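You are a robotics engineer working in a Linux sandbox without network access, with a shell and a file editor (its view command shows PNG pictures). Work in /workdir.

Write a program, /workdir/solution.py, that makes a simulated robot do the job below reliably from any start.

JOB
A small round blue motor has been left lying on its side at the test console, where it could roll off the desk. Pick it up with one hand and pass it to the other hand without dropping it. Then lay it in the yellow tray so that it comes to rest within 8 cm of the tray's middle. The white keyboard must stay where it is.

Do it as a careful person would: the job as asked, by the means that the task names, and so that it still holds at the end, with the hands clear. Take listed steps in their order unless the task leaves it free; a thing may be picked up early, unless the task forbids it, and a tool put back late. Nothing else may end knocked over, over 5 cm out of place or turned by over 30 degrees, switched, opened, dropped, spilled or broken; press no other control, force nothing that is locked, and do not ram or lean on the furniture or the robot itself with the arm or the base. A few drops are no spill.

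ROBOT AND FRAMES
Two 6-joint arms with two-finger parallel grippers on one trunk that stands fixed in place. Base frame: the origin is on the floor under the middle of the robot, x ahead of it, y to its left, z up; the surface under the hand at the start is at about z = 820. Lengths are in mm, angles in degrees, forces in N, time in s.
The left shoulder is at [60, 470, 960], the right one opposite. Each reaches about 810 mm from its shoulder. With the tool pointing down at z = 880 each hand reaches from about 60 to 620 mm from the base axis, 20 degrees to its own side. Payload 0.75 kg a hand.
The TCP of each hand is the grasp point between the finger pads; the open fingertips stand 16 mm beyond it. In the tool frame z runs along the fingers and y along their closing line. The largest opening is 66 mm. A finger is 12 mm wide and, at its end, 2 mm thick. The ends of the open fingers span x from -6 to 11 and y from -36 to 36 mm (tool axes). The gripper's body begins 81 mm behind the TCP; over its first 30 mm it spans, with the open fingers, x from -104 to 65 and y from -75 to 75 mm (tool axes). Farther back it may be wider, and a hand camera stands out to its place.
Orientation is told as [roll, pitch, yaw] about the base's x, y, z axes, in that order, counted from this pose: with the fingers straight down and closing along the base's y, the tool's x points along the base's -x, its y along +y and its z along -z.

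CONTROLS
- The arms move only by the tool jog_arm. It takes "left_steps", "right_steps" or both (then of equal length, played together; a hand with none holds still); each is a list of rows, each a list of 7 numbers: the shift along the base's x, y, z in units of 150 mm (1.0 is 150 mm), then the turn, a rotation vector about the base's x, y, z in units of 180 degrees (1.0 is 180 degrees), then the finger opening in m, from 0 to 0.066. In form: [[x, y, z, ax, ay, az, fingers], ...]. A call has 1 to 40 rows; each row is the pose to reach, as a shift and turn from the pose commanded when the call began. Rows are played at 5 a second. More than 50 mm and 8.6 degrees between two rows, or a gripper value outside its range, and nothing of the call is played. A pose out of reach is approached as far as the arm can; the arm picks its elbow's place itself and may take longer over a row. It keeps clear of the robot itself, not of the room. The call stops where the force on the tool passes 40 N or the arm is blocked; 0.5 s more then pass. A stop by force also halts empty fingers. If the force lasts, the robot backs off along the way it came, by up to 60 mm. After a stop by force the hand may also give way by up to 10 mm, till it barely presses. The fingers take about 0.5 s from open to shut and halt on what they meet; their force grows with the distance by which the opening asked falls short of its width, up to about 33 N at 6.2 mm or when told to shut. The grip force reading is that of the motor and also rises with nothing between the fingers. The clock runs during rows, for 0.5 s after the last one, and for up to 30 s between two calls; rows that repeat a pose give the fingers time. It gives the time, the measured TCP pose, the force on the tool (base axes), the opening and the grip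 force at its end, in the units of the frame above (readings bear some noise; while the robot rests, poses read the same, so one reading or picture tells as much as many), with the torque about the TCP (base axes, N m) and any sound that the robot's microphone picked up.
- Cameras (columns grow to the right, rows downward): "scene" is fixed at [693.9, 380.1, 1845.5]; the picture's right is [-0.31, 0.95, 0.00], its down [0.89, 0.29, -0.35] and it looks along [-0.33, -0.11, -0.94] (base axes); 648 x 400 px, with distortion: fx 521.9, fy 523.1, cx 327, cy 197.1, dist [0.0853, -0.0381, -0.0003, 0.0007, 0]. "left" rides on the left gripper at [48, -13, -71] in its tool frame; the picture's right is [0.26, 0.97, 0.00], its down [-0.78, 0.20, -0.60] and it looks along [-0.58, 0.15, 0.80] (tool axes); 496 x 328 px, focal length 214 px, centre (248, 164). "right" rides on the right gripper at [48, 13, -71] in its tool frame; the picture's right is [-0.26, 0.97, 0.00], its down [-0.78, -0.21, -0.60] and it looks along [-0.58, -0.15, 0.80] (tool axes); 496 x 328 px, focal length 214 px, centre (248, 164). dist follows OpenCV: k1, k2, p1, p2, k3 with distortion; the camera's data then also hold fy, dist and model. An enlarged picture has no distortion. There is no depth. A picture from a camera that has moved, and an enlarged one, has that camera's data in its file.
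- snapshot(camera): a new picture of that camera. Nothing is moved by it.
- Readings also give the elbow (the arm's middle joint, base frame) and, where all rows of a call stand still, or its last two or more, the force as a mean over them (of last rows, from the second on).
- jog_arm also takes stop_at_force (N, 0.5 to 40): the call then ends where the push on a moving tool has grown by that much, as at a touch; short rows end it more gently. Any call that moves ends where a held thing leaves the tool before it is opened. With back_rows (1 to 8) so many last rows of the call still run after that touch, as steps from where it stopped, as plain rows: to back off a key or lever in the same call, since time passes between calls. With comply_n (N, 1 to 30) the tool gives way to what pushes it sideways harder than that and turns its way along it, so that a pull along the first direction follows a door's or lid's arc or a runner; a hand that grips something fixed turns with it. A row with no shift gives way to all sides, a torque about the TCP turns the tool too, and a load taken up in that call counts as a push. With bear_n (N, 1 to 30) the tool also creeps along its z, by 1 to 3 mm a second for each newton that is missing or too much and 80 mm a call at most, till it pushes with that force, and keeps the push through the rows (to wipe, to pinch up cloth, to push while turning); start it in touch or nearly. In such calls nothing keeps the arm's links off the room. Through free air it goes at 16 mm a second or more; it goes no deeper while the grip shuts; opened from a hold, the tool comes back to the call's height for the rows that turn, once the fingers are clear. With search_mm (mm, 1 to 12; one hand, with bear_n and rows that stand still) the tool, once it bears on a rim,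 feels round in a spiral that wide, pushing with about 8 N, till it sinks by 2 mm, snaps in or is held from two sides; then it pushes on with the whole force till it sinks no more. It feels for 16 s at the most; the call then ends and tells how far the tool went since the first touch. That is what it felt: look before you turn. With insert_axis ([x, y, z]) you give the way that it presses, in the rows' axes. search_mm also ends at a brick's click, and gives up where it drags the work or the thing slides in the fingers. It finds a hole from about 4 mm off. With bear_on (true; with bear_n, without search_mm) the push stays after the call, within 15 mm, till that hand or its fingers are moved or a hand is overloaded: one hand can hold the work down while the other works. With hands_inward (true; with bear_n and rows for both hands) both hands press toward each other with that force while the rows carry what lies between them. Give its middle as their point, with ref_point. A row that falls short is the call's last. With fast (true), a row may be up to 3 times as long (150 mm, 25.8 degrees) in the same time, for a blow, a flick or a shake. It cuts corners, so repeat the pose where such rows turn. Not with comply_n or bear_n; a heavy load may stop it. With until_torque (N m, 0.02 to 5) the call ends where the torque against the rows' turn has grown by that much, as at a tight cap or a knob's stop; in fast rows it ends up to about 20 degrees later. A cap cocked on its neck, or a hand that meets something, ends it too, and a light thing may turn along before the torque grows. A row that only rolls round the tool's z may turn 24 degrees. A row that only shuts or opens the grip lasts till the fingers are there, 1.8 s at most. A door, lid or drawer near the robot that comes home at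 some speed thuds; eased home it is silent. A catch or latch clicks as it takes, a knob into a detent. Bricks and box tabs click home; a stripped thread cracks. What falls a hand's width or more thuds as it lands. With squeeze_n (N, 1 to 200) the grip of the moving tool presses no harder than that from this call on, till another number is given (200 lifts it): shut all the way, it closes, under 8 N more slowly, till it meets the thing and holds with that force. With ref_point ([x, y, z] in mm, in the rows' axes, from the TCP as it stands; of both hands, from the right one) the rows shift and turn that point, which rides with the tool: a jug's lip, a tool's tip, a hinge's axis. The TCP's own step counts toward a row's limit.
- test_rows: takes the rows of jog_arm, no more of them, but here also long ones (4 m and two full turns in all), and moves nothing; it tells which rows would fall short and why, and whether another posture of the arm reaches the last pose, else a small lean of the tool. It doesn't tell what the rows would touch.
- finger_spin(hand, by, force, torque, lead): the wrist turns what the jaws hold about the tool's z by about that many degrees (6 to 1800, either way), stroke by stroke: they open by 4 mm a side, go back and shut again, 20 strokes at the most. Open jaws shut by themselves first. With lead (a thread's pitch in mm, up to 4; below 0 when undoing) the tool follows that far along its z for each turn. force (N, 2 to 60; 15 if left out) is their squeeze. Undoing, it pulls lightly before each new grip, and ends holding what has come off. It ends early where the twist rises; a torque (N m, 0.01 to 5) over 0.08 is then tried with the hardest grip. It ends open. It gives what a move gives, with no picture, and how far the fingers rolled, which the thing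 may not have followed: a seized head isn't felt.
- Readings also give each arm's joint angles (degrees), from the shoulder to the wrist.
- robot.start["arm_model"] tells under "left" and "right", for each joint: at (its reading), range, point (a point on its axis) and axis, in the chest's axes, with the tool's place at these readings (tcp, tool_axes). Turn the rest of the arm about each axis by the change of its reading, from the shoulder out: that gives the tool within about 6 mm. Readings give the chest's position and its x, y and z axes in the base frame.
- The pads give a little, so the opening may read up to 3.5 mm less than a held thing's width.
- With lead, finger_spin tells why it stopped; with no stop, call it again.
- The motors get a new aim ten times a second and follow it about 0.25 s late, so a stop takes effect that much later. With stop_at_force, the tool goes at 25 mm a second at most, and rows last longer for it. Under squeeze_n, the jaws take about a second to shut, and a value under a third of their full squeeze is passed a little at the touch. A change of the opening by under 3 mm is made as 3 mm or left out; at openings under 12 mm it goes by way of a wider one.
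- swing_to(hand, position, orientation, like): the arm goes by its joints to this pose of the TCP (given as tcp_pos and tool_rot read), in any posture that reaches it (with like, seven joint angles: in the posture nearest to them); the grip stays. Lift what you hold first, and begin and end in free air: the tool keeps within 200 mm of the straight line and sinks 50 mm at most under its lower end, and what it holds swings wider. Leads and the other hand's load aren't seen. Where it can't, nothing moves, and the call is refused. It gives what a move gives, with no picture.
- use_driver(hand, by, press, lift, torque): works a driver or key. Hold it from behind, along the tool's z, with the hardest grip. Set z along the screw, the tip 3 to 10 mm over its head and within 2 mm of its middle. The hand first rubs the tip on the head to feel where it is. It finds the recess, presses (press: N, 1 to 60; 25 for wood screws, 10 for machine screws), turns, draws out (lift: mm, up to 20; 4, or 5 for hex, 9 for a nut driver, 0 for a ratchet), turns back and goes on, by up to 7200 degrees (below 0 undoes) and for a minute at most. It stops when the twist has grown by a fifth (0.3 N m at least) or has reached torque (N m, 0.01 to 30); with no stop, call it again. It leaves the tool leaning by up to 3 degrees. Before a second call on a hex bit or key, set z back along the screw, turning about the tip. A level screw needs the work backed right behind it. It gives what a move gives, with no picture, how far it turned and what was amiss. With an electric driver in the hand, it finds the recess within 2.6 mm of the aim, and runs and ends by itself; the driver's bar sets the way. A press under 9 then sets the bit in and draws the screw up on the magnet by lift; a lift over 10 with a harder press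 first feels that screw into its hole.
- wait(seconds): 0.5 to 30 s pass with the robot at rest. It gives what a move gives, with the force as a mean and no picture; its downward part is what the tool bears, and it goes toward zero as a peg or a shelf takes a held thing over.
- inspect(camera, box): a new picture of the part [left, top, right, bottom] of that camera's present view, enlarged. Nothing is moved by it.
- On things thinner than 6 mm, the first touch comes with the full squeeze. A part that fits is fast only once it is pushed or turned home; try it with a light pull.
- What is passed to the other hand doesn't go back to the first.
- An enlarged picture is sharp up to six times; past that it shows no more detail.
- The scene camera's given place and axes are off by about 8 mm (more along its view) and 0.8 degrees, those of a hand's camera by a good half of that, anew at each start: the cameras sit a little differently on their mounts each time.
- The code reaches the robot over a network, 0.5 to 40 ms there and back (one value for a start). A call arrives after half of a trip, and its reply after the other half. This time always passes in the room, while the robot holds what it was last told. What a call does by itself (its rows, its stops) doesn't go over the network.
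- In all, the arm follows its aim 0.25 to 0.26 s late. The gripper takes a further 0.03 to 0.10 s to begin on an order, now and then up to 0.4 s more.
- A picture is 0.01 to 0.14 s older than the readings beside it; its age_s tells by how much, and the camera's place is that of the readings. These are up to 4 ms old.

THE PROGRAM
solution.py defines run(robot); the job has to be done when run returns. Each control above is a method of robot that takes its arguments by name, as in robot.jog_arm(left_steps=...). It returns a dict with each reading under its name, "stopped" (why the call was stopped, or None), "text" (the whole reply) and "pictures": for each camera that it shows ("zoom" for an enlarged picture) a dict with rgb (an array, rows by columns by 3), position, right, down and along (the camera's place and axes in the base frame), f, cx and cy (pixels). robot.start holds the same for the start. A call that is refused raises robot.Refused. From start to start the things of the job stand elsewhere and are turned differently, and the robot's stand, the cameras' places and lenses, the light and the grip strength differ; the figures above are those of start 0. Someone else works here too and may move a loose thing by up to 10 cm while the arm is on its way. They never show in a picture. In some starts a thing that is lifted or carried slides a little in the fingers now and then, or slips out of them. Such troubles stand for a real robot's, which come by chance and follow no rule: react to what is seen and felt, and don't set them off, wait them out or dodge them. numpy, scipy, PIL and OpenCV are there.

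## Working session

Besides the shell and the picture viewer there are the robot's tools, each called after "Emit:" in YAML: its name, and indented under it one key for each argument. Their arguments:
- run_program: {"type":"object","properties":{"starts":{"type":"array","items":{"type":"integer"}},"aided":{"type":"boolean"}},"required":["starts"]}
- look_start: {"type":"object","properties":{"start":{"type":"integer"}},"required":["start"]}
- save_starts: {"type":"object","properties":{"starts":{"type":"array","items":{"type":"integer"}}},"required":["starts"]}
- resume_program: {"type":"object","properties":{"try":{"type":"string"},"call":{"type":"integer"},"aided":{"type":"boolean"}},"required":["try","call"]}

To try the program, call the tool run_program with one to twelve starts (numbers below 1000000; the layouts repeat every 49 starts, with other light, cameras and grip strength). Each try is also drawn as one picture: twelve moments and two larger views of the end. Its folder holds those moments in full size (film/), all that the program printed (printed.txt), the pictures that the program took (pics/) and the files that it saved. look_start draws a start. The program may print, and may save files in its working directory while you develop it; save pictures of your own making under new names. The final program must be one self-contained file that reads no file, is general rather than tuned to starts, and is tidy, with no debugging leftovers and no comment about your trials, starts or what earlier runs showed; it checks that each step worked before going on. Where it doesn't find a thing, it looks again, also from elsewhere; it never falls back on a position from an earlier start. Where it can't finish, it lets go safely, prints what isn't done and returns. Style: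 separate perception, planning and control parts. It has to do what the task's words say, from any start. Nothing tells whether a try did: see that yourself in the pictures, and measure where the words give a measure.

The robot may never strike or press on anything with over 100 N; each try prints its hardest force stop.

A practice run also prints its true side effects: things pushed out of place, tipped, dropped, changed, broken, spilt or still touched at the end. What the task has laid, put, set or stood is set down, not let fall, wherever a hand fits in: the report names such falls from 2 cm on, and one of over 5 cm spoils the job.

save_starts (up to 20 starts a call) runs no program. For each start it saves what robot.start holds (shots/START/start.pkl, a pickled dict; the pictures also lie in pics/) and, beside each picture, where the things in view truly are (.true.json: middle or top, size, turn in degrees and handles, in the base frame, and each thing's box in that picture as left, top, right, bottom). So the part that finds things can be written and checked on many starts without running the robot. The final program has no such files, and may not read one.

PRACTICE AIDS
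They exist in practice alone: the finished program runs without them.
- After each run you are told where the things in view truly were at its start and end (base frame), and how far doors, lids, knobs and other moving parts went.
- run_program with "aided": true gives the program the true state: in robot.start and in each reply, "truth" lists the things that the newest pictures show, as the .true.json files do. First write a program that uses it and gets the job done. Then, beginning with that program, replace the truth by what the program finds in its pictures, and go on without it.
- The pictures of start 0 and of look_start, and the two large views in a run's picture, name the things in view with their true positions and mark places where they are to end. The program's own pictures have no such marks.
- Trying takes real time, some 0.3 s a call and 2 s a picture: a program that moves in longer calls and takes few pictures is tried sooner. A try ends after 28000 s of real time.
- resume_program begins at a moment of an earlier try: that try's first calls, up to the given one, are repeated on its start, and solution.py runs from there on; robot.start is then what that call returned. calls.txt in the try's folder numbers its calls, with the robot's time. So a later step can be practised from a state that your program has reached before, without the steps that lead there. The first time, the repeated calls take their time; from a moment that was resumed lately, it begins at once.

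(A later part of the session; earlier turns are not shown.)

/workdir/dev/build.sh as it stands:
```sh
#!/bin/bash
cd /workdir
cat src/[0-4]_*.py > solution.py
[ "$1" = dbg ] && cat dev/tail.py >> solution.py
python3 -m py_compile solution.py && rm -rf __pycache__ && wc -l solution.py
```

```bash
cd /workdir && cat src/2_planning.py
```

```text
# ======================================================================================
# Planning
# ======================================================================================

GRIP_POINT = np.array([2.5, 0.0, 0.0])     # the middle of the finger pads, in the tool frame
GRIP_SPOT = 18.0                           # each hand grips about so far from the middle of the body
BODY_MIDDLE = -2.0                         # along the motor's axis, from the can's middle
STANDOFF = 45.0                            # from where a hand closes in on the motor
CARRY = 55.0                               # how high the motor is lifted
PASS_HEIGHT = 105.0                        # of the motor's axis over the desk as it is passed
LET_GO = 54.0                              # the opening that frees the motor
BASE, SHOULDER, ELBOW = 0, 1, 2            # of an arm's six joints; more of the last two lowers the hand
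STRAIGHTEST = 26.0                         # the least angle that the elbow is given


def lack(value, enough):
    """By how much a value falls short."""
    return np.maximum(enough - value, 0)


class ArmModel:
    """An arm's kinematics, with the elbow up and the wrist unflipped."""

    UPPER_ARM = np.array([59.55, 0.0, 300.0])
    FOREARM = 300.0
    HAND = 199.7
    SPAN = 601.0                           # shoulder to wrist, with the elbow nearly straight
    LOW = np.array([-100.0, -45.0, -90.0, -160.0, 14.0, -165.0])
    HIGH = np.array([100.0, 67.0, 150.0, 160.0, 118.0, 165.0])

    def __init__(self, shoulder):
        self.shoulder = np.asarray(shoulder, float)
        self.side = np.sign(self.shoulder[1])

    def pose(self, joints):
        swing = turn(UP, -self.side * joints[0])
        elbow = self.shoulder + swing @ turn(LEFTWARD, joints[1]) @ self.UPPER_ARM
        forearm = swing @ turn(LEFTWARD, joints[1] + joints[2])
        tool = (forearm @ turn(UP, -self.side * joints[3]) @ turn(LEFTWARD, joints[4])
                @ turn(UP, -self.side * joints[5]))
        return Pose(elbow + self.FOREARM * forearm[:, 2] + self.HAND * tool[:, 2], tool)

    def wrist(self, pose):
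        return pose.backed(self.HAND).pos - self.shoulder

    def joints(self, pose):
        """The joint angles for a pose; a pose too far away gives a straight elbow."""
        wrist = self.wrist(pose)
        span, upper = np.linalg.norm(wrist), np.linalg.norm(self.UPPER_ARM)
        crank = np.degrees(np.arctan2(self.UPPER_ARM[0], self.UPPER_ARM[2]))
        slope, rise, bend = np.degrees(np.arccos(np.clip([
            wrist[2] / span,
            (upper ** 2 + span ** 2 - self.FOREARM ** 2) / (2 * upper * span),
            (span ** 2 - upper ** 2 - self.FOREARM ** 2) / (2 * upper * self.FOREARM)], -1, 1)))
        swing, shoulder, elbow = yaw_of(wrist), slope - rise - crank, bend + crank
        rest = (turn(UP, swing) @ turn(LEFTWARD, shoulder + elbow)).T @ pose.rot
        return np.array([-self.side * swing, shoulder, elbow, -self.side * yaw_of(rest[:, 2]),
                         np.degrees(np.arccos(np.clip(rest[2, 2], -1, 1))),
                         -self.side * yaw_of([-rest[2, 0], rest[2, 1]])])

    def room(self, pose):
        """How far a pose keeps within each limit of the arm, in about degrees."""
        joints = self.joints(pose)
        stretch = (self.SPAN - np.linalg.norm(self.wrist(pose))) / 2.5
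        return np.append(np.minimum(joints - self.LOW, self.HIGH - joints), stretch)

    def reaches(self, pose, slack=0):
        return self.room(pose).min() >= -slack

    def strain(self, pose):
        """Residuals that grow as the arm nears its limits."""
        room = self.room(pose)
        return lack(room, 12) / 4 + 2 * lack(room, 2)

    def within_reach(self, pose):
        """The pose, drawn toward the shoulder if it is too far away."""
        wrist = self.wrist(pose)
        return pose.shifted(-lack(self.SPAN, np.linalg.norm(wrist)) * unit(wrist))

    def joints_with_shoulder(self, pose, shoulder):
        """The joint angles that come nearest to a pose with a given shoulder angle; the tool leans for it."""
        def residuals(others):
            joints = np.insert(others, SHOULDER, shoulder)
            reached = self.pose(joints)
            return np.array([*(reached.pos - pose.pos), *turn_between(reached.rot, pose.rot),
                             20 * lack(joints[ELBOW], STRAIGHTEST)])

        others = minimise(residuals, np.delete(self.joints(self.within_reach(pose)), SHOULDER), 0.05, 30)[0]
        return np.insert(others, SHOULDER, shoulder)

    def raised(self, pose, height):
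        """About so much higher than a pose, as elbow and wrist alone can bring the tool."""
        return self.pose(self.joints_with_shoulder(pose.shifted(height * UP), self.joints(pose)[SHOULDER]))

    def outward(self, point):
        return unit(across(point - self.shoulder, UP))

    def sag(self, joints, loaded):
        """By how much the soft joints yield to the arm's weight and that of the motor."""
        upper = (turn(LEFTWARD, joints[1]) @ self.UPPER_ARM)[0]
        fore = self.FOREARM * np.sin(np.radians(joints[1] + joints[2]))
        hand = self.HAND * self.pose(joints).rot[:, 2] @ heading(-self.side * joints[0])
        shoulder = 3.67 * upper + 2.57 * fore + 0.33 * hand + 0.5 * loaded * (upper + fore + hand)
        return np.array([0, shoulder, fore + 0.6 * hand + 0.4 * loaded * (fore + hand), 0, 0, 0]) / 1000


def finger_points(opening):
    """Points along the edges of both fingers, in the tool frame."""
    back = np.arange(0.0, 70.0, 4.0)
    return np.vstack([np.column_stack([x, side * (opening / 2 + thickness), FINGERTIP - back])
                      for side in (-1, 1)
                      for x in (-0.9 - 0.36 * back, 8.4 + np.maximum(0.21 * back, 0.8 * back - 30))
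                      for thickness in (0.1 * back, np.minimum(2.5 + 0.42 * back, 24))])


BODY_POINTS = np.array(
    [[x, y, z] for x in (-25, 25) for y in np.linspace(-75, 75, 13) for z in (-81, -111)]
    + [[x, y, z] for x, z in ((55, -65), (60, -72), (66, -80), (42, -75)) for y in np.linspace(-24, 24, 5)]
    + [[x, y, z] for x in np.linspace(-104, -40, 5) for y in (-25, 0, 25) for z in (-81, -140)]
    + [[x, y, -200] for x in (-40, 40) for y in (-40, 40)], float)


def hand_points(opening):
    return np.vstack([finger_points(opening), BODY_POINTS])


def motor_points(motor):
    """Points on the motor's surface, in the frame in which it is given."""
    spoke = unit(np.cross(motor.axis, np.eye(3)[np.abs(motor.axis).argmin()]))
    ring = np.array([turn(motor.axis, angle) @ spoke for angle in range(0, 360, 15)])
    rings = ((-TERMINAL_END, 14), (-CAP_END, MOTOR_RADIUS), (0, MOTOR_RADIUS), (CAN_HALF, MOTOR_RADIUS),
             (SHAFT_END - 12, 3), (SHAFT_END, 3))
    return np.vstack([motor.centre + along * motor.axis + radius * ring for along, radius in rings])


@dataclass(frozen=True)
class Desk:
    """The desk top with the things that a hand must keep clear of."""

    tray: Box
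    keyboard: Box | None
    height: float = DESK_Z

    def shifted(self, shift):
        return Desk(self.tray.shifted(shift), self.keyboard and self.keyboard.shifted(shift),
                    self.height + shift[2])

    def level_at(self, point):
        """The height of what a thing would lie on there."""
        if self.tray.covers(point):
            return self.height + TRAY_FLOOR
        return self.height + (KEYBOARD_SIZE[2] if self.keyboard and self.keyboard.covers(point) else 0)

    def wall_gap(self, points):
        """The least distance from some points to the tray's walls."""
        local = self.tray.pose.to_local(points)
        beyond = np.abs(local[:, :2]) - (TRAY_SIZE[:2] - TRAY_WALL) / 2
        sideways = np.abs(beyond.max(axis=1)) - TRAY_WALL / 2
        over = local[:, 2] - TRAY_SIZE[2]
        return np.min(np.hypot(lack(0, sideways), lack(0, over)) - lack(np.maximum(sideways, over), 0))

    def gap(self, points):
        """The least distance from some points to the desk and what stands on it."""
        solids = [Box(self.tray.pose, np.append(TRAY_SIZE[:2], TRAY_FLOOR)), self.keyboard]
        return min(points[:, 2].min() - self.height, self.wall_gap(points),
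                   *(solid.distance(points).min() for solid in solids if solid))


@dataclass(frozen=True)
class Grasp:
    """How a hand holds the motor near one of its ends."""

    end: int                               # the hand leaves free the shaft's end (1) or the cap's (-1)
    camera: int                            # its camera is on the free side (1) or the other (-1)
    lean: float                            # of the tool, away from the free end
    spin: float = 0.0                      # about the motor's axis, from its top
    depth: float = 2.0                     # of the grip point beyond that axis
    opening: float = OPEN
    spot: float = GRIP_SPOT

    def pose(self, motor):
        free = self.end * motor.axis
        inward = turn(free, self.spin) @ unit(across(-motor.top, free))
        cos, sin = np.cos(np.radians(self.lean)), np.sin(np.radians(self.lean))
        x, z = self.camera * (cos * free - sin * inward), cos * inward + sin * free
        rot = np.column_stack([x, np.cross(z, x), z])
        grip = motor.centre + BODY_MIDDLE * motor.axis - self.spot * free + self.depth * inward
        return Pose(grip - rot @ GRIP_POINT, rot)

    def gaps(self, motor, desk):
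        """How far the fingers, as they come in and close, and the gripper's body stay from other things."""
        pose = self.pose(motor)
        fingers = [pose.backed(back).to_base(finger_points(opening))
                   for back, opening in ((25, self.opening), (0, self.opening), (0, 2 * MOTOR_RADIUS + 6))]
        return desk.gap(np.vstack(fingers)), desk.gap(pose.to_base(BODY_POINTS))

    def fits(self, motor, desk):
        fingers, body = self.gaps(motor, desk)
        return fingers > -1 and body > 5


def free_end(held):
    """Which end of a held motor (tool frame) stands out of the hand."""
    return 1 if held.centre @ held.axis + BODY_MIDDLE > GRIP_POINT @ held.axis else -1


def holding_pose(held, motor, spin):
    """The tool pose that brings a held motor (tool frame) to a place, with the hand so far round it."""
    def frame(axis, inward):
        return np.column_stack([axis, inward, np.cross(axis, inward)])

    inward = turn(motor.axis, spin) @ unit(across(-UP, motor.axis))
    rot = frame(motor.axis, inward) @ frame(held.axis, unit(across(UP, held.axis))).T
    return Pose(motor.centre - rot @ held.centre, rot)


def sighting_pose(model, grasp, motor):
    """Where the hand's camera sees all of the motor, turned as for the grasp and a little short of it."""
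    rot = grasp.pose(motor).rot
    return model.within_reach(Pose(motor.centre - rot @ [-8.0, 0.0, 105.0] - 25 * model.outward(motor.centre), rot))


def plan_grasp(model, motor, desk, end, to_pass_on):
    """The best grasp for the lying motor by one of its ends, and its cost.

    One to pass on leaves the taker room. The hand that lays the motor is better off at the shaft's end,
    where the cap does not hide the can from its camera.
    """
    camera, best_lean = (1, 20) if to_pass_on else (-1, 30)

    def residuals(values):
        grasp = Grasp(end, camera, *values)
        fingers, body = grasp.gaps(motor, desk)
        return np.array([(grasp.lean - best_lean) / 6, grasp.spin / 12, (2 - grasp.depth) / 2.5,
                         (OPEN - grasp.opening) / 6, 0.6 * lack(fingers, 5), 2 * lack(fingers, 2),
                         lack(body, 25) / 6, lack(body, 10), *model.strain(grasp.pose(motor))])

    plans = [minimise(residuals, [best_lean, spin, 0, 62], 0.25, 25, ([-5, -40, -8, 52], [45, 40, 2, OPEN]))
             for spin in (-20, 0, 20)]
    values, cost = min(plans, key=lambda plan: plan[1])
    return Grasp(end, camera, *values), cost + 10 * (end != camera)


def plan_nudge(model, motor, desk, end, to_pass_on):
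    """How the fingertips straddle the top of a motor that lies against a wall, and the shift that frees it."""
    grasp = plan_grasp(model, motor.shifted(30 * UP), desk, end, to_pass_on)[0]
    side = unit(np.cross(UP, motor.axis))
    away = max((side, -side), key=lambda way: desk.gap(motor.centre + np.outer([22, 28, 34], way)))
    return replace(grasp, spin=0, depth=-27, opening=40, spot=0), 35 * away


def plan_lay(model, held, desk, shoulder=None):
    """The tool pose that lays the held motor near the tray's middle, and its cost; or None.

    The arm's shoulder angle is free unless it is given.
    """
    tray, floor = desk.tray.pose, desk.height + TRAY_FLOOR
    body, fingers = motor_points(held), finger_points(LET_GO)

    def pose_for(values):
        x, y, yaw, spin, pitch = values
        axis = unit(heading(yaw) + np.tan(np.radians(pitch)) * UP)
        pose = holding_pose(held, Motor(tray.to_base([x, y, 0]) - MIDDLE * axis, axis), spin)
        return pose.shifted((floor - pose.to_base(body)[:, 2].min()) * UP)

    def gaps(pose):
        """From motor and fingers to the walls, from the gripper's body to the rim, from fingers to floor."""
        footprint, tips = pose.to_base(body) * [1, 1, 0] + floor * UP, pose.to_base(fingers)
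        return (desk.wall_gap(np.vstack([footprint, tips])), desk.wall_gap(pose.to_base(BODY_POINTS)),
                tips[:, 2].min() - floor)

    def residuals(values):
        x, y, yaw, spin, pitch = values
        pose = pose_for(values)
        walls, rim, tips = gaps(pose)
        room_to_roll = np.sin(np.radians(yaw - yaw_of(tray.rot[:, 0])))
        shrug = 0 if shoulder is None else model.joints(pose)[SHOULDER] - shoulder
        return np.array([x / 16, y / 16, lack(55, np.hypot(x, y)), room_to_roll, spin / 8, pitch / 3, shrug / 0.5,
                         lack(walls, 22) / 3.5, lack(walls, 10), lack(rim, 14) / 4, lack(rim, 4) / 1.5,
                         lack(tips, 2) / 2, *model.strain(pose)])

    ahead = yaw_of(free_end(held) * model.outward(tray.pos))
    plans = [minimise(residuals, [0, 0, ahead + skew, 0, 0], 0.25, 25,
                      ([-70, -70, -720, -25, -14], [70, 70, 720, 25, 14])) for skew in (-40, 0, 40)]
    values, cost = min(plans, key=lambda plan: plan[1])
    pose = pose_for(values)
    walls, rim, _ = gaps(pose)
    return (pose, cost) if model.reaches(pose) and walls > 2 and rim > -4 else None


def plan_easy_lay(model, held, desk, shoulder):
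    """The tool pose for laying the motor; it keeps the shoulder's angle unless that is much worse."""
    free, kept = plan_lay(model, held, desk), plan_lay(model, held, desk, shoulder)
    if free and kept:
        must_rise = model.joints(free[0])[SHOULDER] < shoulder
        return kept[0] if kept[1] < free[1] + (25 if must_rise else 4) else free[0]
    if free or kept:
        return (free or kept)[0]
    raise Trouble("the hand cannot reach into the tray")


def plan_put_down(model, held, start, desk):
    """A tool pose that sets the held motor down as it is turned: in the tray, or else right below the hand."""
    motor, shoulder = held.to_base(start), model.joints(start)[SHOULDER]
    points = np.vstack([motor_points(held), hand_points(LET_GO)])
    places = [desk.tray.pose.to_base([x, y, 0]) for x in range(-60, 61, 20) for y in range(-40, 41, 20)]
    if motor.centre[0] > desk.tray.pose.pos[0] - 40:
        places.append(motor.centre)
    options = []
    for place in places:
        lying = Motor(across(place, UP) + (desk.level_at(place) + MOTOR_RADIUS) * UP, unit(across(motor.axis, UP)))
        pose = holding_pose(held, lying, 0)
        level = len({desk.level_at(point) for point in motor_points(lying)}) == 1
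        clear = desk.wall_gap(pose.to_base(points)) > 10 and desk.gap(pose.to_base(points)) > -4
        if level and clear and model.reaches(pose):
            rise = lack(model.joints(pose)[SHOULDER], shoulder)
            options.append((np.linalg.norm(across(place - desk.tray.pose.pos, UP)) + 40 * rise, pose))
    if not options:
        raise Trouble("there is no safe place to put the motor down")
    return min(options, key=lambda option: option[0])[1]


def plan_taker_grasp(model, end, desk):
    """The grasp with which an arm can best lay the motor in the tray, and the tool pose there; or None.

    Far trays need more lean.
    """
    motor = Motor(np.zeros(3), heading(0))
    best, least = None, np.inf
    for lean, depth in ((30, 2), (38, 0), (46, -2), (52, -2)):
        grasp, extra = Grasp(end, -1, lean, depth=depth, spot=15), ((lean - 30) / 10) ** 2
        plan = extra < least and plan_lay(model, motor.to_local(grasp.pose(motor)), desk)
        if plan and plan[1] + extra < least:
            best, least = (grasp, plan[0]), plan[1] + extra
    return best


def plan_pass(giver, taker, held, shoulder, desk):
    """Where the giver offers the motor, low over the tray or near it, and the taker's grasp there; or None.

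    The taker comes from the motor's side, so that one of its fingers lies flat on the foot. Neither
    arm has to raise its shoulder with the load: the giver from its present angle, the taker to the tray.
    """
    end = free_end(held)
    plan = plan_taker_grasp(taker, -end, desk)
    if plan is None:
        return None
    grasp, laying = plan[0], taker.joints(plan[1])

    def meeting(values):
        x, y, height, skew, giver_spin, taker_spin = values
        place = Motor(np.array([x, y, desk.height + height]), end * heading(180 + giver.side * skew))
        offer = holding_pose(held, place, end * giver.side * giver_spin)
        take = replace(grasp, spin=giver.side * taker_spin)
        return offer, take, take.pose(held.to_base(offer))

    def residuals(values):
        x, y, height, skew, giver_spin, taker_spin = values
        offer, _, taking = meeting(values)
        ways = [unit(across(pose.rot[:, 2], offer.rot @ held.axis)) for pose in (offer, taking)]
        apart = np.degrees(np.arccos(ways[0] @ ways[1]))
        gap = min(desk.gap(pose.to_base(hand_points(OPEN))) for pose in (offer, taking))
        giving, getting = giver.joints(offer), taker.joints(taking)
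        still_to_sink = laying[SHOULDER] - getting[SHOULDER]
        return np.array([*([x, y] - desk.tray.pose.pos[:2]) / 50, (height - PASS_HEIGHT) / 5, (skew - 30) / 12,
                         (giver_spin - apart / 2) / 8, (taker_spin - 90) / 2, lack(apart, 86), lack(gap, 35) / 4,
                         lack(giving[SHOULDER], shoulder) / 0.5, lack(giving[ELBOW], 55) / 12,
                         lack(still_to_sink, 2), still_to_sink / 5, lack(getting[ELBOW], 57) / 2,
                         *giver.strain(offer), *taker.strain(taking), *taker.strain(taking.backed(100))])

    offer, take, taking = meeting(minimise(residuals, [500, 0, PASS_HEIGHT, 30, 45, 90], 0.25, 30)[0])
    return (offer, take) if giver.reaches(offer) and taker.reaches(taking) else None


def plan_take(giver_pose, motor, grasp):
    """The taker's grasp, as near the motor's middle as the giver's fingers allow; or None."""
    giver = cKDTree(giver_pose.to_base(np.vstack([hand_points(2 * MOTOR_RADIUS), finger_points(LET_GO)])))

    def gap(spot):
        pose = replace(grasp, spot=spot).pose(motor)
        return giver.query(np.vstack([pose.backed(back).to_base(hand_points(opening)) for back, opening in
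                                      ((0, 2 * MOTOR_RADIUS), (0, 54), (0, OPEN), (20, OPEN))]))[0].min()

    spot = min(range(10, 25), key=lambda spot: (spot - 10) ** 2 / 50 + (lack(gap(spot), 17) / 3) ** 2)
    return replace(grasp, spot=spot) if gap(spot) > 5 else None


def plan_look(model, target, distance):
    """A pose from which the hand's camera sees a point from about so far, over its fingertips."""
    def pose_for(values):
        tilt, far = values
        rot = turn(UP, yaw_of(model.outward(target))) @ turn(LEFTWARD, -tilt) @ TOOL_DOWN
        return Pose(target - rot @ ([48, 0, -71] + far * unit([-0.3, 0, 0.95])), rot)

    def residuals(values):
        return np.array([(values[0] - 25) / 10, (values[1] - distance) / 20, *model.strain(pose_for(values))])

    return model.within_reach(pose_for(minimise(residuals, [25, distance], 0.25, 20)[0]))


def plan_route(model, start, goal, points, desk):
    """Postures along a way between two postures; the elbow makes it arch over the things on the desk."""
    def arched(angle):
        route = np.linspace(start, goal, 25)
        bends = route[:, ELBOW]
        route[:, ELBOW] -= np.minimum(angle * np.sin(np.linspace(0, np.pi, 25)), lack(STRAIGHTEST, bends))
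        return route

    def gap(route):
        return min(desk.gap(model.pose(joints).to_base(points)) for joints in route)

    for enough in (30, 10):
        for route in map(arched, (0, 3, 6, 10, 16)):
            if gap(route) >= min(enough, gap([start, goal]) - 3):
                return route
    raise Trouble("there is no clear way for the hand")
```

```bash
cd /workdir && cat src/3_control.py
```

```text
# ======================================================================================
# Control
# ======================================================================================

BRISK, GENTLE = 30.0, 10.0                 # top speeds, in mm a row
LONGEST_ROW = 42.0
MOST_ROWS = 40
CLEAR_HEIGHT = 1000.0                      # of a hand that is clear of everything on the desk
STRETCHED = 48.0                           # the elbow's angle under which an arm counts as stretched
SLIGHT_LEAN, ANY_LEAN = 3.0, 90.0          # how far the tool may lean so that the shoulder can stay still


def gulf(start, end):
    """The length of a row between two poses; a degree counts as five millimetres."""
    return max(np.linalg.norm(end.pos - start.pos), 5 * np.linalg.norm(turn_between(start.rot, end.rot)))


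class Rig:
    """The robot with its newest readings and its fixed camera."""

    def __init__(self, robot):
        self.robot = robot
        self.readings = robot.start

    def call(self, control, **arguments):
        try:
            return getattr(self.robot, control)(**arguments)
        except self.robot.Refused as refusal:
            raise Trouble(f"{control} was refused: {refusal}") from refusal

    def act(self, control, **arguments):
        self.readings = self.call(control, **arguments)

    def picture(self, camera, window=None):
        if window is None:
            return self.call("snapshot", camera=camera)["pictures"][camera]
        return self.call("inspect", camera=camera, box=window)["pictures"]["zoom"]

    def look(self, window=None):
        return View(self.picture("scene", window))


class Friction:
    """Where the soft joints come to rest against their command, learnt from each move.

    Each rests at a bias, give or take a band: it stays short on the side that it came from.
    """

    BAND = np.array([0.18, 1.15, 0.42, 0.22, 0.25, 0.2])

    def __init__(self):
        self.bias, self.band = np.zeros(6), self.BAND.copy()
        self.doubt = np.array([np.diag([0.2, 0.25 * band]) ** 2 for band in self.BAND])

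    def offset(self, pull):
        """Posture less command, where each joint is pulled along one way (1), the other (-1) or not (0)."""
        return self.bias - self.band * pull

    def unsettle(self, amount):
        self.doubt[:, 0, 0] += amount ** 2

    def learn(self, offset, pull, noise):
        """A Kalman update for each joint that was pulled along."""
        surprise = np.clip(offset - self.offset(pull), -1, 1)
        for joint in np.flatnonzero(np.abs(pull) == 1):
            weights = np.array([1, -pull[joint]])
            shared = self.doubt[joint] @ weights
            gain = shared / (weights @ shared + noise ** 2)
            self.doubt[joint] += np.diag([0.04, 0.03]) ** 2 - np.outer(gain, shared)
            self.bias[joint] += gain[0] * surprise[joint]
            self.band[joint] += gain[1] * surprise[joint]
        self.band = np.clip(self.band, 0.5 * self.BAND, 1.5 * self.BAND)


class Arm:
    """One arm with its gripper and camera.

    Its force reading comes from the motors, so the joints' friction can pass for a collision and stop
    a call: when the shoulder rises, or when it turns against the elbow. Moves avoid both where they can.
    """

    def __init__(self, rig, name):
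        self.rig, self.name = rig, name
        start = rig.readings
        self.model = ArmModel(np.add(start["chest position"], start["arm_model"][name]["point"][1]))
        self.friction = Friction()
        self.held = None                   # the motor in the tool frame, while this hand has it
        self.drift = np.zeros(3)           # where this arm reckons things to be, less the fixed camera
        self.opening = OPEN
        self.way_out = None                # how the hand can leave, while it is close to the motor
        self.command = None                # the joint angles last commanded; rows count from there
        self.finger_shots = []
        self.camera_shift = np.zeros(3)
        self.calibrate(start["pictures"][name])

    def reading(self, what):
        return self.rig.readings[f"{self.name}_{what}"]

    @property
    def pose(self):
        rot = Rotation.from_euler("xyz", self.reading("tool_rot"), degrees=True).as_matrix() @ TOOL_DOWN
        return Pose(np.array(self.reading("tcp_pos")), rot)

    @property
    def joints(self):
        return self.model.joints(self.pose)

    @property
    def width(self):
        return self.reading("gripper_width")

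    def points(self):
        """Points on the hand and on what it holds, in the tool frame."""
        return np.vstack([hand_points(OPEN)] + ([motor_points(self.held)] if self.held else []))

    # ---- seeing ----

    def calibrate(self, picture):
        """Refine the camera's place with one more picture of the wide open fingers."""
        if len(self.finger_shots) < 3 and self.width > OPEN - 7:
            self.finger_shots.append((View(picture), self.pose, self.width))
            shift, score = camera_shift(self.finger_shots)
            if score > 0.45:
                self.camera_shift = shift

    def look(self):
        picture = self.rig.picture(self.name)
        self.calibrate(picture)
        return View(picture, self.pose.rot @ self.camera_shift)

    def sight(self, expected, leeway, tilt_doubt):
        """The motor as this hand's camera sees it near an expected place."""
        motor = find_motor_near(self.look(), expected, leeway, tilt_doubt)
        if motor is None:
            raise Trouble(f"the {self.name} hand does not see the motor where it should be")
        return motor

    def carried(self):
        """Where the held motor is; it is measured anew, since it may slide in the fingers."""
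        motor = find_motor_near(self.look(), self.held.to_base(self.pose), 40, 3)
        if motor is not None and abs(motor.to_local(self.pose).centre[1]) < 5:
            self.held = motor.to_local(self.pose)
        return self.held.to_base(self.pose)

    # ---- moving ----

    def sag(self, joints):
        return self.model.sag(joints, self.held is not None)

    def command_for(self, joints, pull):
        return joints - self.sag(joints) - self.friction.offset(pull)

    def went_through(self):
        """Whether the last call ran to its end; a hand that had the motor must still have it."""
        stopped = self.rig.readings["stopped"]
        if stopped:
            self.command = None
        self.check_hold()
        return not stopped

    def hold_still(self):
        """Command the present posture outright, so that rows have a known pose to count from."""
        for _ in range(3):
            self.command = self.command_for(self.joints, 0)
            pose = self.model.pose(self.command)
            angles = Rotation.from_matrix(pose.rot @ TOOL_DOWN.T).as_euler("xyz", degrees=True)
            self.rig.act("swing_to", hand=self.name, position=pose.pos.tolist(), orientation=angles.tolist(),
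                         like=np.insert(self.command, ELBOW, 0).tolist())
            if self.went_through():
                return
        raise Trouble(f"the {self.name} arm is blocked")

    def play(self, commands):
        """Send joint commands as rows; False if they are stopped."""
        if self.command is None:
            self.hold_still()
        steps = []
        for last, command in zip([self.command, *commands], commands):
            parts = 1 + int(gulf(self.model.pose(last), self.model.pose(command)) / LONGEST_ROW)
            steps += list(np.linspace(last, command, parts + 1)[1:])
        for first in range(0, len(steps), MOST_ROWS):
            origin, part = self.model.pose(self.command), steps[first:first + MOST_ROWS]
            rows = [[*((pose.pos - origin.pos) / 150).tolist(), *(turn_between(origin.rot, pose.rot) / 180).tolist(),
                     self.opening / 1000] for pose in map(self.model.pose, part)]
            self.rig.act("jog_arm", **{f"{self.name}_steps": rows})
            self.command = part[-1]
            if not self.went_through():
                return False
        return True

    def timed(self, way, speed):
        """Postures for successive rows along a way, easing in and out, and slower when stretched."""
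        poses = [self.model.pose(joints) for joints in way]
        lengths = np.maximum([gulf(*pair) for pair in zip(poses, poses[1:])], 5 * np.abs(np.diff(way[:, ELBOW])))
        marks = np.cumsum([0, *lengths])
        shares = np.linspace(0, 1, int(np.ceil(1.5 * marks[-1] / speed)) + 2)[1:]
        reached = marks[-1] * shares ** 2 * (3 - 2 * shares)
        return np.column_stack([np.interp(reached, marks, angles) for angles in way.T])

    def follow(self, way, speed, free=True):
        """Go through a list of postures, then ease the joints; False if stopped. Free moves teach the friction."""
        start = last = self.joints
        commands, pull, pair = [], np.zeros(6), [SHOULDER, ELBOW]
        for joints in self.timed(np.array([start, *way]), speed):
            pull = np.clip(pull + (joints - last) / 0.08, -1, 1)
            braced = pull.copy()           # if one of the pair stands still, it presses the way the other goes
            braced[pair] += [0.4, 0.8] * pull[pair[::-1]] * (1 - np.abs(pull[pair]))
            commands.append(self.command_for(joints, braced))
            last = joints
        if not self.play(commands + 2 * commands[-1:] + [self.command_for(last, 0)]):
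            return False
        if free and last[ELBOW] > STRAIGHTEST + 4:
            self.friction.unsettle(0.005 * np.linalg.norm(last - start))
            self.friction.learn(self.joints - self.sag(self.joints) - commands[-1], pull, 0.01 * speed)
        return True

    def climb(self, route):
        """Go some way along a route like up a stair: first the joint that raises the hand, then the other."""
        start = self.joints
        landing = route[np.abs(route[:, SHOULDER] - start[SHOULDER]) <= 10][-1]
        top = landing.copy()
        if landing[SHOULDER] > start[SHOULDER]:
            top[SHOULDER] = start[SHOULDER]
            return self.follow([top], BRISK) and self.follow([landing], BRISK)
        top[ELBOW] = max(start[ELBOW] - 10, min(start[ELBOW], STRAIGHTEST))
        top[ELBOW + 1:], top[BASE] = start[ELBOW + 1:], start[BASE]
        risen = self.follow([top], 1.5 * BRISK)
        landing = route[route[:, SHOULDER] >= min(self.joints[SHOULDER], start[SHOULDER])][-1].copy()
        landing[SHOULDER] = self.joints[SHOULDER]
        return self.follow([landing], BRISK) and risen

    def way_to(self, goal, lean):
        """Postures along the straight line to a pose; the shoulder stays if the tool need lean only so far."""
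        shoulder = self.joints[SHOULDER]
        poses = [self.pose.towards(goal, share) for share in np.linspace(0, 1, 5)[1:]]
        way = [self.model.joints(self.model.within_reach(pose)) for pose in poses]
        if abs(way[-1][SHOULDER] - shoulder) > lean:
            return way
        return [self.model.joints_with_shoulder(pose, shoulder) for pose in poses]

    def miss(self, goal):
        """How far the tool is from a pose; two degrees count as a millimetre."""
        return max(np.linalg.norm(goal.pos - self.pose.pos), np.linalg.norm(turn_between(self.pose.rot, goal.rot)) / 2)

    def move(self, goal, tolerance, speed=GENTLE, lean=SLIGHT_LEAN):
        """Go straight to a pose, and correct what the arm falls short by."""
        for _ in range(4):
            way = self.way_to(goal, lean)
            end = self.model.pose(way[-1])
            before = self.miss(end)
            if before <= tolerance:
                return
            if self.follow(way, speed) and self.miss(end) > max(before - 3, tolerance + 8):
                break
        if self.miss(end) > tolerance + 8:
            raise Trouble(f"the {self.name} hand did not get to its place")

    def travel(self, goal, desk, tolerance):
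        """Go to a far pose, over the things on the desk."""
        stops = stalls = 0
        while stalls < 4 and stops < 20:
            start, end = self.joints, self.way_to(goal, SLIGHT_LEAN)[-1]
            if self.miss(self.model.pose(end)) <= tolerance:
                return
            route = plan_route(self.model, start, end, self.points(), desk.shifted(self.drift))
            opposed = (end - start)[SHOULDER] * (end - start)[ELBOW] < 0
            wary = stops or self.held and min(start[ELBOW], end[ELBOW]) < STRETCHED
            if opposed and wary:
                stops += not self.climb(route)
            elif self.follow(route, BRISK):
                return self.move(goal, tolerance)
            else:
                stops += 1
            stalls += np.abs(self.joints - start)[:ELBOW].max() < 0.5
        raise Trouble(f"the {self.name} arm is blocked")

    def turn_base(self, angle, desk):
        """Turn the whole arm about its base joint, toward the other arm for a positive angle."""
        joints = self.joints
        joints[BASE] += angle
        self.travel(self.model.pose(joints), desk, 25)

    def lift(self):
        self.move(self.model.raised(self.pose, CARRY), 12, lean=ANY_LEAN)

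    def set_down(self, goal):
        """Lower the hand to about a pose, until it stays behind because what it holds bears on something."""
        self.move(self.model.raised(goal, CARRY), 12, lean=ANY_LEAN)
        depth = 12
        for _ in range(6):
            before, way = self.pose.pos[2], self.way_to(goal.shifted(-depth * UP), ANY_LEAN)
            went = self.follow(way, GENTLE * 0.8, free=False)
            if self.pose.pos[2] < self.model.pose(way[-1]).pos[2] + 6:
                depth += 7
            elif went or self.pose.pos[2] > before - 2:
                self.play([self.command_for(self.joints, 0)])
                if self.pose.pos[2] < goal.pos[2] + 15:
                    return
                break
        self.lift()
        raise Trouble("the motor does not come to bear where it should")

    def stand_clear(self):
        """Take the empty hand away from the motor, open it and raise it."""
        if self.way_out is not None:
            self.move(self.pose.shifted(55 * self.way_out), 8, 1.5 * GENTLE, ANY_LEAN)
            self.way_out = None
        self.opening = OPEN
        self.move(self.pose.shifted(lack(self.pose.pos[2], CLEAR_HEIGHT) * UP), 20, BRISK, ANY_LEAN)

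    # ---- gripping ----

    def check_hold(self):
        if self.held and self.width < 1.5 * MOTOR_RADIUS:
            self.held = None
            raise Trouble(f"the motor slipped out of the {self.name} hand")

    def set_fingers(self, *openings):
        for opening in openings:
            self.opening = float(opening)
            self.play([self.command_for(self.joints, 0) if self.command is None else self.command])

    def grasp(self, motor):
        """Close on the motor, gently at first, and check that it is between the fingers."""
        self.set_fingers(2 * MOTOR_RADIUS + 7, 2 * MOTOR_RADIUS - 1, 0)
        if not 2 * MOTOR_RADIUS - 5 < self.width < 2 * MOTOR_RADIUS + 9:
            self.set_fingers(OPEN)
            raise Trouble(f"the {self.name} hand did not get hold of the motor")
        self.held = motor.to_local(self.pose)
        self.friction.unsettle(0.2 * self.friction.band)

    def release(self):
        """Open the fingers just enough; the hand is then to leave square to the motor's axis."""
        self.way_out = -unit(across(self.pose.rot[:, 2], self.pose.rot @ self.held.axis))
        self.held = None
        self.set_fingers(self.width - 2, self.width + 4, max(LET_GO, self.width + 9))
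        self.friction.unsettle(0.2 * self.friction.band)
```

```bash
cd /workdir && cat src/4_job.py; cat dev/hooks.py dev/mk.py dev/tail.py dev/sub.py dev/show.sh
```

```text
# ======================================================================================
# The job
# ======================================================================================

GOAL_RADIUS = 80.0                         # how near to the tray's middle the motor has to rest
MOST_TROUBLES = 6


class Job:
    """Takes the next step that the state of things calls for, until the motor lies in the tray."""

    def __init__(self, robot):
        self.rig = Rig(robot)
        self.arms = [Arm(self.rig, name) for name in ("left", "right")]
        self.desk = None                   # as the fixed camera has it
        self.taker = None                  # the arm that the motor has been passed to
        self.laid = False

    def other(self, arm):
        return self.arms[arm is self.arms[0]]

    def holder(self):
        return next((arm for arm in self.arms if arm.held), None)

    def perform(self):
        for _ in range(MOST_TROUBLES):
            try:
                while not self.advance():
                    pass
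                print("Done: the motor has been picked up, passed and laid in the tray.")
                return
            except Trouble as trouble:
                print(f"Trouble: {trouble}.")
        self.give_up()

    def advance(self):
        """Take one step; True when the job is seen to be done."""
        for arm in self.arms:
            arm.check_hold()
        holder = self.holder()
        if holder is None and self.laid:
            self.check_tray()
            return True
        if holder is None:
            self.clear_hands()
            self.pick_up(self.survey())
        elif holder is self.taker:
            self.lay_down(holder)
        else:
            self.pass_over(holder, self.other(holder))
        return False

    def give_up(self):
        """Put down what is held, clear the hands and say what is not done."""
        for step in (self.put_down, self.put_down, self.clear_hands):
            try:
                step()
            except Trouble as trouble:
                print(f"Trouble: {trouble}.")
        missing = "laid" if self.taker else "passed to the other hand and laid"
        print(f"Not done: the motor has not been {missing} near the middle of the tray.")

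    # ---- looking ----

    def views(self, first):
        """Pictures of the desk: from the fixed camera, then by the free hands from several places."""
        yield first
        free = [arm for arm in self.arms if not arm.held]
        for arm in free:
            self.park(arm)
        yield self.rig.look()
        for arm in free:
            for x, y in ((600, 250), (520, 0), (720, 120), (620, 480)):
                arm.travel(plan_look(arm.model, np.array([x, arm.model.side * y, DESK_Z]), 420), self.desk, 20)
                yield arm.look()
            self.park(arm)

    def search(self, find, name, first):
        for view in self.views(first):
            found = find(view)
            if found is not None:
                return view, found
        raise Trouble(f"the {name} is nowhere to be seen")

    def survey(self):
        """Find the tray, the keyboard and the lying motor."""
        scene = self.rig.look()
        self.desk = Desk(self.search(find_tray, "tray", scene)[1], find_keyboard(scene))
        view, motor = self.search(find_lying_motor, "motor", scene)
        return replace(motor, centre=view.slid_to(motor.centre, self.desk.level_at(motor.centre) + MOTOR_RADIUS))

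    def near_middle(self, motor, margin):
        """Whether a motor is between the tray's walls and, by a margin, near enough to its middle."""
        offset = self.desk.tray.pose.to_local(motor.middle())[:2]
        return np.linalg.norm(offset) < GOAL_RADIUS - margin and abs(offset[1]) < TRAY_SIZE[1] / 2 - MOTOR_RADIUS

    def check_tray(self):
        """See that the motor comes to rest in the tray, near enough to its middle."""
        self.laid = False
        motor = self.survey()
        for _ in range(5):
            self.rig.act("wait", seconds=2)
            before, motor = motor, self.survey()
            if np.linalg.norm(motor.centre - before.centre) < 10:
                break
        offset = np.linalg.norm((motor.middle() - self.desk.tray.pose.pos)[:2])
        print(f"The motor lies {offset:.0f} mm from the tray's middle.")
        if not self.near_middle(motor, 6):
            raise Trouble("the motor does not rest near the tray's middle")

    def line_up_with_tray(self, arm):
        """See tray and carried motor together, which tells how this arm drifts; gives the motor as seen."""
        carried = arm.carried()
        scene, expected = self.rig.look(), carried.shifted(-arm.drift)
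        self.desk = replace(self.desk, tray=find_tray(scene) or self.desk.tray)
        view = self.rig.look(scene.window(expected.centre, 110))
        motor = find_motor_near(view, expected, 70, 2)
        if motor is not None:
            arm.drift = carried.centre - view.slid_to(motor.centre, expected.centre[2])
        return carried.shifted(-arm.drift)

    # ---- moving the hands out of the way ----

    def park(self, arm):
        arm.stand_clear()
        if self.desk:
            arm.travel(Pose(np.array([330.0, arm.model.side * 400, CLEAR_HEIGHT + 30]), TOOL_DOWN), self.desk, 25)

    def make_room(self, holder):
        """Take the other hand away, if it is still close to the motor."""
        arm = self.other(holder)
        if arm.way_out is not None:
            arm.stand_clear()
            arm.turn_base(-28, self.desk)

    def clear_hands(self):
        for arm in sorted(self.arms, key=lambda arm: arm.way_out is None):
            self.park(arm)

    # ---- the three steps ----

    def close_in(self, arm, grasp, motor, distance):
        """Bring the hand to so far from a grasp, steering by its camera; gives the motor as last seen."""
        def goal():
            return arm.model.within_reach(grasp.pose(motor).backed(distance))

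        arm.way_out = -goal().rot[:, 2]
        cap_hides_can = distance == 0 and grasp.end == 1 and grasp.camera == -1
        for _ in range(4):
            arm.move(goal(), 2.5 + distance / 15)
            if not cap_hides_can:
                motor = arm.sight(motor, 30, 1)
            if arm.miss(goal()) < 3 + distance / 8:
                break
        if arm.miss(goal()) > 7 + distance / 5:
            raise Trouble(f"the {arm.name} hand cannot line up with the motor")
        return motor

    def reach_for(self, arm, grasp, motor):
        """Bring the open fingers round the lying motor; gives the motor as last seen."""
        if not arm.model.reaches(grasp.pose(motor), 4):
            raise Trouble(f"the {arm.name} hand cannot reach the motor")
        motor = self.close_in(arm, grasp, motor, STANDOFF)
        arm.set_fingers(grasp.opening)
        return self.close_in(arm, grasp, motor, 0)

    def choose_hand(self, motor):
        """The hand for the lying motor, with its grasp: the one that is to lay it, or else one to pass it on."""
        options = []
        for arm, end in itertools.product(self.arms, (1, -1)):
            grasp, cost = plan_grasp(arm.model, motor, self.desk, end, arm is not self.taker)
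            if arm.model.reaches(grasp.pose(motor), 20):
                options.append((arm is not self.taker, cost, arm, grasp))
        if not options:
            raise Trouble("neither hand can reach the motor")
        return min(options, key=lambda option: option[:2])[2:]

    def pick_up(self, rough):
        """Take the lying motor; where the fingers have no room beside it, only draw it away from the wall."""
        arm, grasp = self.choose_hand(rough)
        arm.travel(sighting_pose(arm.model, grasp, rough), self.desk, 12)
        motor = arm.sight(rough, 60, 3)
        known, arm.drift = arm.drift, motor.centre - rough.centre
        if min(np.linalg.norm((arm.drift - usual) * [1, 1, 2.5]) for usual in (0, known)) > 48:
            raise Trouble("the motor is not where it was")
        desk, to_pass_on = self.desk.shifted(arm.drift), arm is not self.taker
        grasp = plan_grasp(arm.model, motor, desk, grasp.end, to_pass_on)[0]
        if not grasp.fits(motor, desk):
            straddle, shift = plan_nudge(arm.model, motor, desk, grasp.end, to_pass_on)
            self.reach_for(arm, straddle, motor)
            arm.move(arm.pose.shifted(shift), 10, lean=ANY_LEAN)
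            raise Trouble("the motor lay too close to a wall to be gripped")
        motor = self.reach_for(arm, grasp, motor)
        arm.drift = motor.centre - rough.centre
        arm.grasp(motor)
        arm.lift()

    def pass_over(self, giver, taker):
        self.taker = None
        self.make_room(giver)
        giver.carried()
        plan = plan_pass(giver.model, taker.model, giver.held, giver.joints[SHOULDER], self.desk.shifted(giver.drift))
        if plan is None:
            self.put_down()
            raise Trouble("there is no place to pass the motor")
        offer, grasp = plan
        giver.travel(offer, self.desk, 10)
        motor = giver.carried()
        taker.travel(grasp.pose(motor).backed(100), self.desk, 12)
        motor = self.close_in(taker, grasp, taker.sight(motor, 50, 3), STANDOFF + 10)
        offset = motor.centre - giver.carried().centre
        grasp = plan_take(giver.pose.shifted(offset), motor, grasp)
        if grasp is None:
            self.put_down()
            raise Trouble("there is no room on the motor for the second hand")
        motor = self.close_in(taker, grasp, motor, 0)
        taker.drift = across(giver.drift + motor.centre - giver.held.to_base(giver.pose).centre, UP)
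        taker.grasp(motor)
        giver.release()
        self.taker = taker

    def lay_down(self, arm):
        self.make_room(arm)
        for _ in range(6):
            self.line_up_with_tray(arm)
            goal = plan_easy_lay(arm.model, arm.held, self.desk.shifted(arm.drift), arm.joints[SHOULDER])
            hover = arm.model.raised(goal, CARRY)
            if arm.miss(hover) < 25 and abs(arm.model.joints(goal)[SHOULDER] - arm.joints[SHOULDER]) < 1.5:
                break
            arm.travel(hover, self.desk, 12)
        else:
            raise Trouble("the hand does not come to rest over the tray")
        arm.set_down(goal)
        if not self.near_middle(self.line_up_with_tray(arm), 12):
            arm.lift()
            raise Trouble("the tray is not where it was")
        arm.release()
        self.laid = True
        arm.stand_clear()
        arm.turn_base(16, self.desk)

    def put_down(self):
        """Set the motor down close by, if a hand has it."""
        if arm := self.holder():
            self.make_room(arm)
            self.line_up_with_tray(arm)
            goal = plan_put_down(arm.model, arm.held, arm.pose, self.desk.shifted(arm.drift))
            arm.travel(arm.model.raised(goal, CARRY), self.desk, 12)
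            arm.set_down(goal)
            arm.release()


def run(robot):
    Job(robot).perform()
_run2 = run
def run(robot):
    key = min(MODES, key=lambda k: np.linalg.norm(np.subtract(k, robot.start['left_tcp_pos'])))
    mode = MODES[key].split('/'); _print('MODE', mode); done = []
    def once(tag):
        if tag in done: return False
        done.append(tag); return True
    G = globals()
    if mode[0] in ('slipL', 'slipR'):
        hand, share = ('left' if mode[0] == 'slipL' else 'right'), float(mode[1])
        act, travel = Rig.act, Arm.travel; armed = []
        def tr(a, *x):
            if a.name == hand and a.held and once('arm'): armed.append(1)
            return travel(a, *x)
        def ac(r, control, **kw):
            if armed and control == 'jog_arm' and hand + '_steps' in kw:
                armed.clear(); rows = kw[hand + '_steps']; k = max(1, int(share * len(rows))); l = rows[k - 1][:6]
                act(r, control, **{hand + '_steps': rows[:k] + [l + [0.06]] * 3 + [l + [0.0]] * 2})
                r.readings = {**r.readings, 'stopped': 'slip'}; return
            act(r, control, **kw)
        Rig.act, Arm.travel = ac, tr
    if mode[0] == 'slipP':
        ci = Job.close_in
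        def c(j, a, g, m, d):
            if a.name == 'right' and d == 0 and once('p'):
                j.rig.act('jog_arm', left_steps=[[0] * 6 + [0.06]] * 3 + [[0] * 7] * 2)
            return ci(j, a, g, m, d)
        Job.close_in = c
    if mode[0] == 'moved':
        sv = Job.survey
        Job.survey = lambda j: sv(j).shifted(np.array([float(mode[1]), float(mode[2]), 0]) * once('m'))
    if mode[0] == 'putdown':
        pt = G['plan_take']; G['plan_take'] = lambda *a: None if once('t') else pt(*a)
    if mode[0] == 'giveup':
        def lay(*a): raise Trouble('staged')
        G['plan_easy_lay' if mode[1] == 'R' else 'plan_take'] = lay
    if mode[0] == 'search':
        fl = G['find_lying_motor']; G['find_lying_motor'] = lambda v: None if v.height_doubt < 5 and 'got' not in done else (lambda r: (r and done.append('got'), r)[1])(fl(v))
    if mode[0] == 'off':
        pe, nm = G['plan_easy_lay'], Job.near_middle
        def lay(model, held, desk, sh):
            return pe(model, held, desk if 'laid' in done else desk.shifted(desk.tray.pose.rot @ [float(mode[1]), float(mode[2]), 0]), sh)
        def near(j, m, margin):
            if margin > 10: return True
            return False if once('laid') else nm(j, m, margin)
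        G['plan_easy_lay'], Job.near_middle = lay, near
    if mode[0] == 'tray':
        pe = G['plan_easy_lay']; k = []
        def lay(model, held, desk, sh):
            k.append(1)
            return pe(model, held, desk.shifted(np.array([float(mode[1]), float(mode[2]), 0]) * (len(k) < 2)), sh)
        G['plan_easy_lay'] = lay
    _run2(robot)
# mk.py start:mode ...   builds a debug solution with staged mishaps
import sys,pickle,subprocess
subprocess.run(['/workdir/dev/build.sh','dbg'])
M={}
for a in sys.argv[1:]:
    s,m=a.split(':'); d=pickle.load(open(f'/workdir/shots/{s}/start.pkl','rb')); M[tuple(d['left_tcp_pos'])]=m
open('/workdir/solution.py','a').write(f'\nMODES={M!r}\n'+open('/workdir/dev/hooks.py').read())


# ---------------- development logging ----------------
import pickle, time, traceback
LOG = []
def _f(v): return np.array2string(np.asarray(v, float), precision=1, suppress_small=True, separator=',').replace(' ', '')
def note(*a):
    LOG.append(('note', ' '.join(map(str, a)))); _out.write(' '.join(map(str, a)) + '\n'); _out.flush()
class _Spy:
    def __init__(s, r): s.r = r; s.start = r.start; s.Refused = r.Refused; s.n = 0; s.k = 0; s.truth = r.start.get('truth')
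    def __getattr__(s, name):
        def call(**kw):
            s.n += 1; rep = getattr(s.r, name)(**kw)
            if rep.get('truth'): s.truth = rep['truth']
            d = {k: v for k, v in rep.items() if k != 'pictures'}
            pics = {k: {**p, 'rgb': cv2.imencode('.png', np.ascontiguousarray(p['rgb']))[1]} for k, p in (rep.get('pictures') or {}).items()}
            LOG.append((name, kw, d, pics))
            if name in ('jog_arm', 'swing_to'):
                h = kw.get('hand') or ('left' if 'left_steps' in kw else 'right')
                note(f"  #{s.n} t{rep['time']} {h[0]} n{len(kw.get(h+'_steps', ''))} {_f(rep[h+'_tcp_pos'])} {_f(rep[h+'_tool_rot'])} F{_f(rep[h+'_ft_force'])} w{rep[h+'_gripper_width']} g{rep[h+'_grasp_force']} sh{rep[h+'_joint angles'][1]} el{rep[h+'_joint angles'][3]}", (rep['stopped'] or '').replace('the force on the tool passed its limit', '')[:60])
            elif pics:
                tr = {t['name']: t for t in rep.get('truth') or []}
                note(f"  #{s.n} pic {name[0]} {kw['camera']}", *(f"{k[:5]} {_f(tr[k]['centre'])} y{tr[k].get('yaw')} t{tr[k].get('tilt')}" for k in ('small motor', 'hold tray') if k in tr))
            return rep
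        return call
def _show(v):
    if isinstance(v, Motor): return f"M({_f(v.centre)} yaw{yaw_of(v.axis):.1f} tilt{np.degrees(np.arcsin(v.axis[2])):.1f})"
    if isinstance(v, Box): return f"B({_f(v.pose.pos)} yaw{yaw_of(v.pose.rot[:,0]):.1f} up{_f(v.pose.rot[:2,2]*57.3)})"
    if isinstance(v, Desk): return 'D' + _show(v.tray)
    if isinstance(v, Pose): return f"P({_f(v.pos)} z{_f(v.rot[:,2]*10)})"
    if isinstance(v, Grasp): return f"G(e{v.end} a{v.lean:.0f} s{v.spin:.0f} d{v.depth:.1f} w{v.opening:.0f} sp{v.spot})"
    if isinstance(v, Arm): return v.name
    if isinstance(v, View): return 'view'
    if isinstance(v, tuple): return '(' + ' '.join(map(_show, v)) + ')'
    if isinstance(v, np.ndarray): return _f(v)
    return f'{v:.2f}' if isinstance(v, float) else str(v)
def _wrap(fn, name, before=False):
    def w(*a, **k):
        if before: note(name, *(_show(x) for x in a if not isinstance(x, Job)))
        r = fn(*a, **k)
        if not before: note(' ', name, '->', _show(r)); LOG.append(('result', name, _show(r)))
        return r
    return w
for _n in ('find_motor_near', 'find_lying_motor', 'find_tray', 'find_keyboard', 'camera_shift', 'plan_grasp', 'plan_nudge', 'plan_taker_grasp', 'plan_pass', 'plan_take', 'plan_lay'):
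    globals()[_n] = _wrap(globals()[_n], _n)
for _n in ('pick_up', 'pass_over', 'lay_down', 'survey', 'clear_hands', 'close_in', 'put_down'): setattr(Job, _n, _wrap(getattr(Job, _n), _n.upper(), True))
for _n in ('travel', 'set_down', 'grasp', 'release', 'stand_clear'): setattr(Arm, _n, _wrap(getattr(Arm, _n), ' ' + _n, True))
Arm.climb = (lambda f: lambda a, r: (note(' climb'), f(a, r))[1])(Arm.climb)
_near = find_motor_near
def find_motor_near(view, guess, leeway, tilt):
    r = _near(view, guess, leeway, tilt)
    LOG.append(('result', 'near', dict(n=sum(e[0] not in ('note', 'result') for e in LOG), cam=view.pose.pos, guess=(guess.centre, guess.axis), leeway=leeway, tilt=tilt, got=r and (r.centre, r.axis))))
    return r
_carried, _line, _follow = Arm.carried, Job.line_up_with_tray, Arm.follow
def _c(a): r = _carried(a); note('  held', _show(a.held), 'drift', _f(a.drift)); return r
def _l(j, a): r = _line(j, a); note('  lined', _show(j.desk.shifted(a.drift)), 'drift', _f(a.drift)); return r
def _fo(a, way, speed, **k):
    r = _follow(a, way, speed, **k); g = a.model.pose(way[-1])
    note('     err', _f(a.pose.pos - g.pos), 'dq', np.round(a.joints - way[-1], 2), 'bias', np.round(a.friction.bias[1:3], 2), 'band', np.round(a.friction.band[1:3], 2), 'v', speed); return r
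Arm.carried, Job.line_up_with_tray, Arm.follow = _c, _l, _fo
_run, _print = run, print
def print(*a): note('PRINT', *a); _print(*a)
def run(robot):
    global _out
    _out = open('notes.txt', 'w')
    try: _run(_Spy(robot))
    except Exception: print(traceback.format_exc()[-900:])
    finally: pickle.dump(LOG, open('log.pkl', 'wb'))
def sub(path, old, new, cnt=1):
    s=open(path).read(); assert s.count(old)>=1,(path,old); open(path,'w').write(s.replace(old,new) if cnt==0 else s.replace(old,new,cnt))
def between(path, start, end, new):
    s=open(path).read(); a=s.index(start); b=s.index(end,a+1) if end else len(s); open(path,'w').write(s[:a]+new+s[b:])
H,PE,PL,CO,JO=['/workdir/src/'+n for n in('0_head.py','1_perception.py','2_planning.py','3_control.py','4_job.py')]
#!/bin/bash
# show.sh run from to  (call numbers)
awk -v a=$2 -v b=$3 '/^  #[0-9]+ /{n=substr($1,2)+0} n>=a&&n<=b' /workdir/runs/$1/notes.txt | grep -v "${4:-err \|find_\|camera_shift\| pic \|plan_lay}" | sed 's/\[[^]]*\] F/F/; s/stopped //; s/ (left hand)//; s/ (right hand)//; s/(the read.*//; s/ g[0-9.]* / /' | cut -c1-${W:-120}
```

```bash
cd /workdir && dev/build.sh && cp -r src dev/src_v3 && ls runs | tail -20 && nproc
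```

```text
1450 solution.py
023_start81
023_start82
024_start0
024_start1
024_start10
024_start11
024_start4
024_start5
025_start1
025_start12
025_start20
025_start21
025_start4
025_start5
026_start20
026_start22
026_start23
026_start24
026_start26
026_start4
2
```

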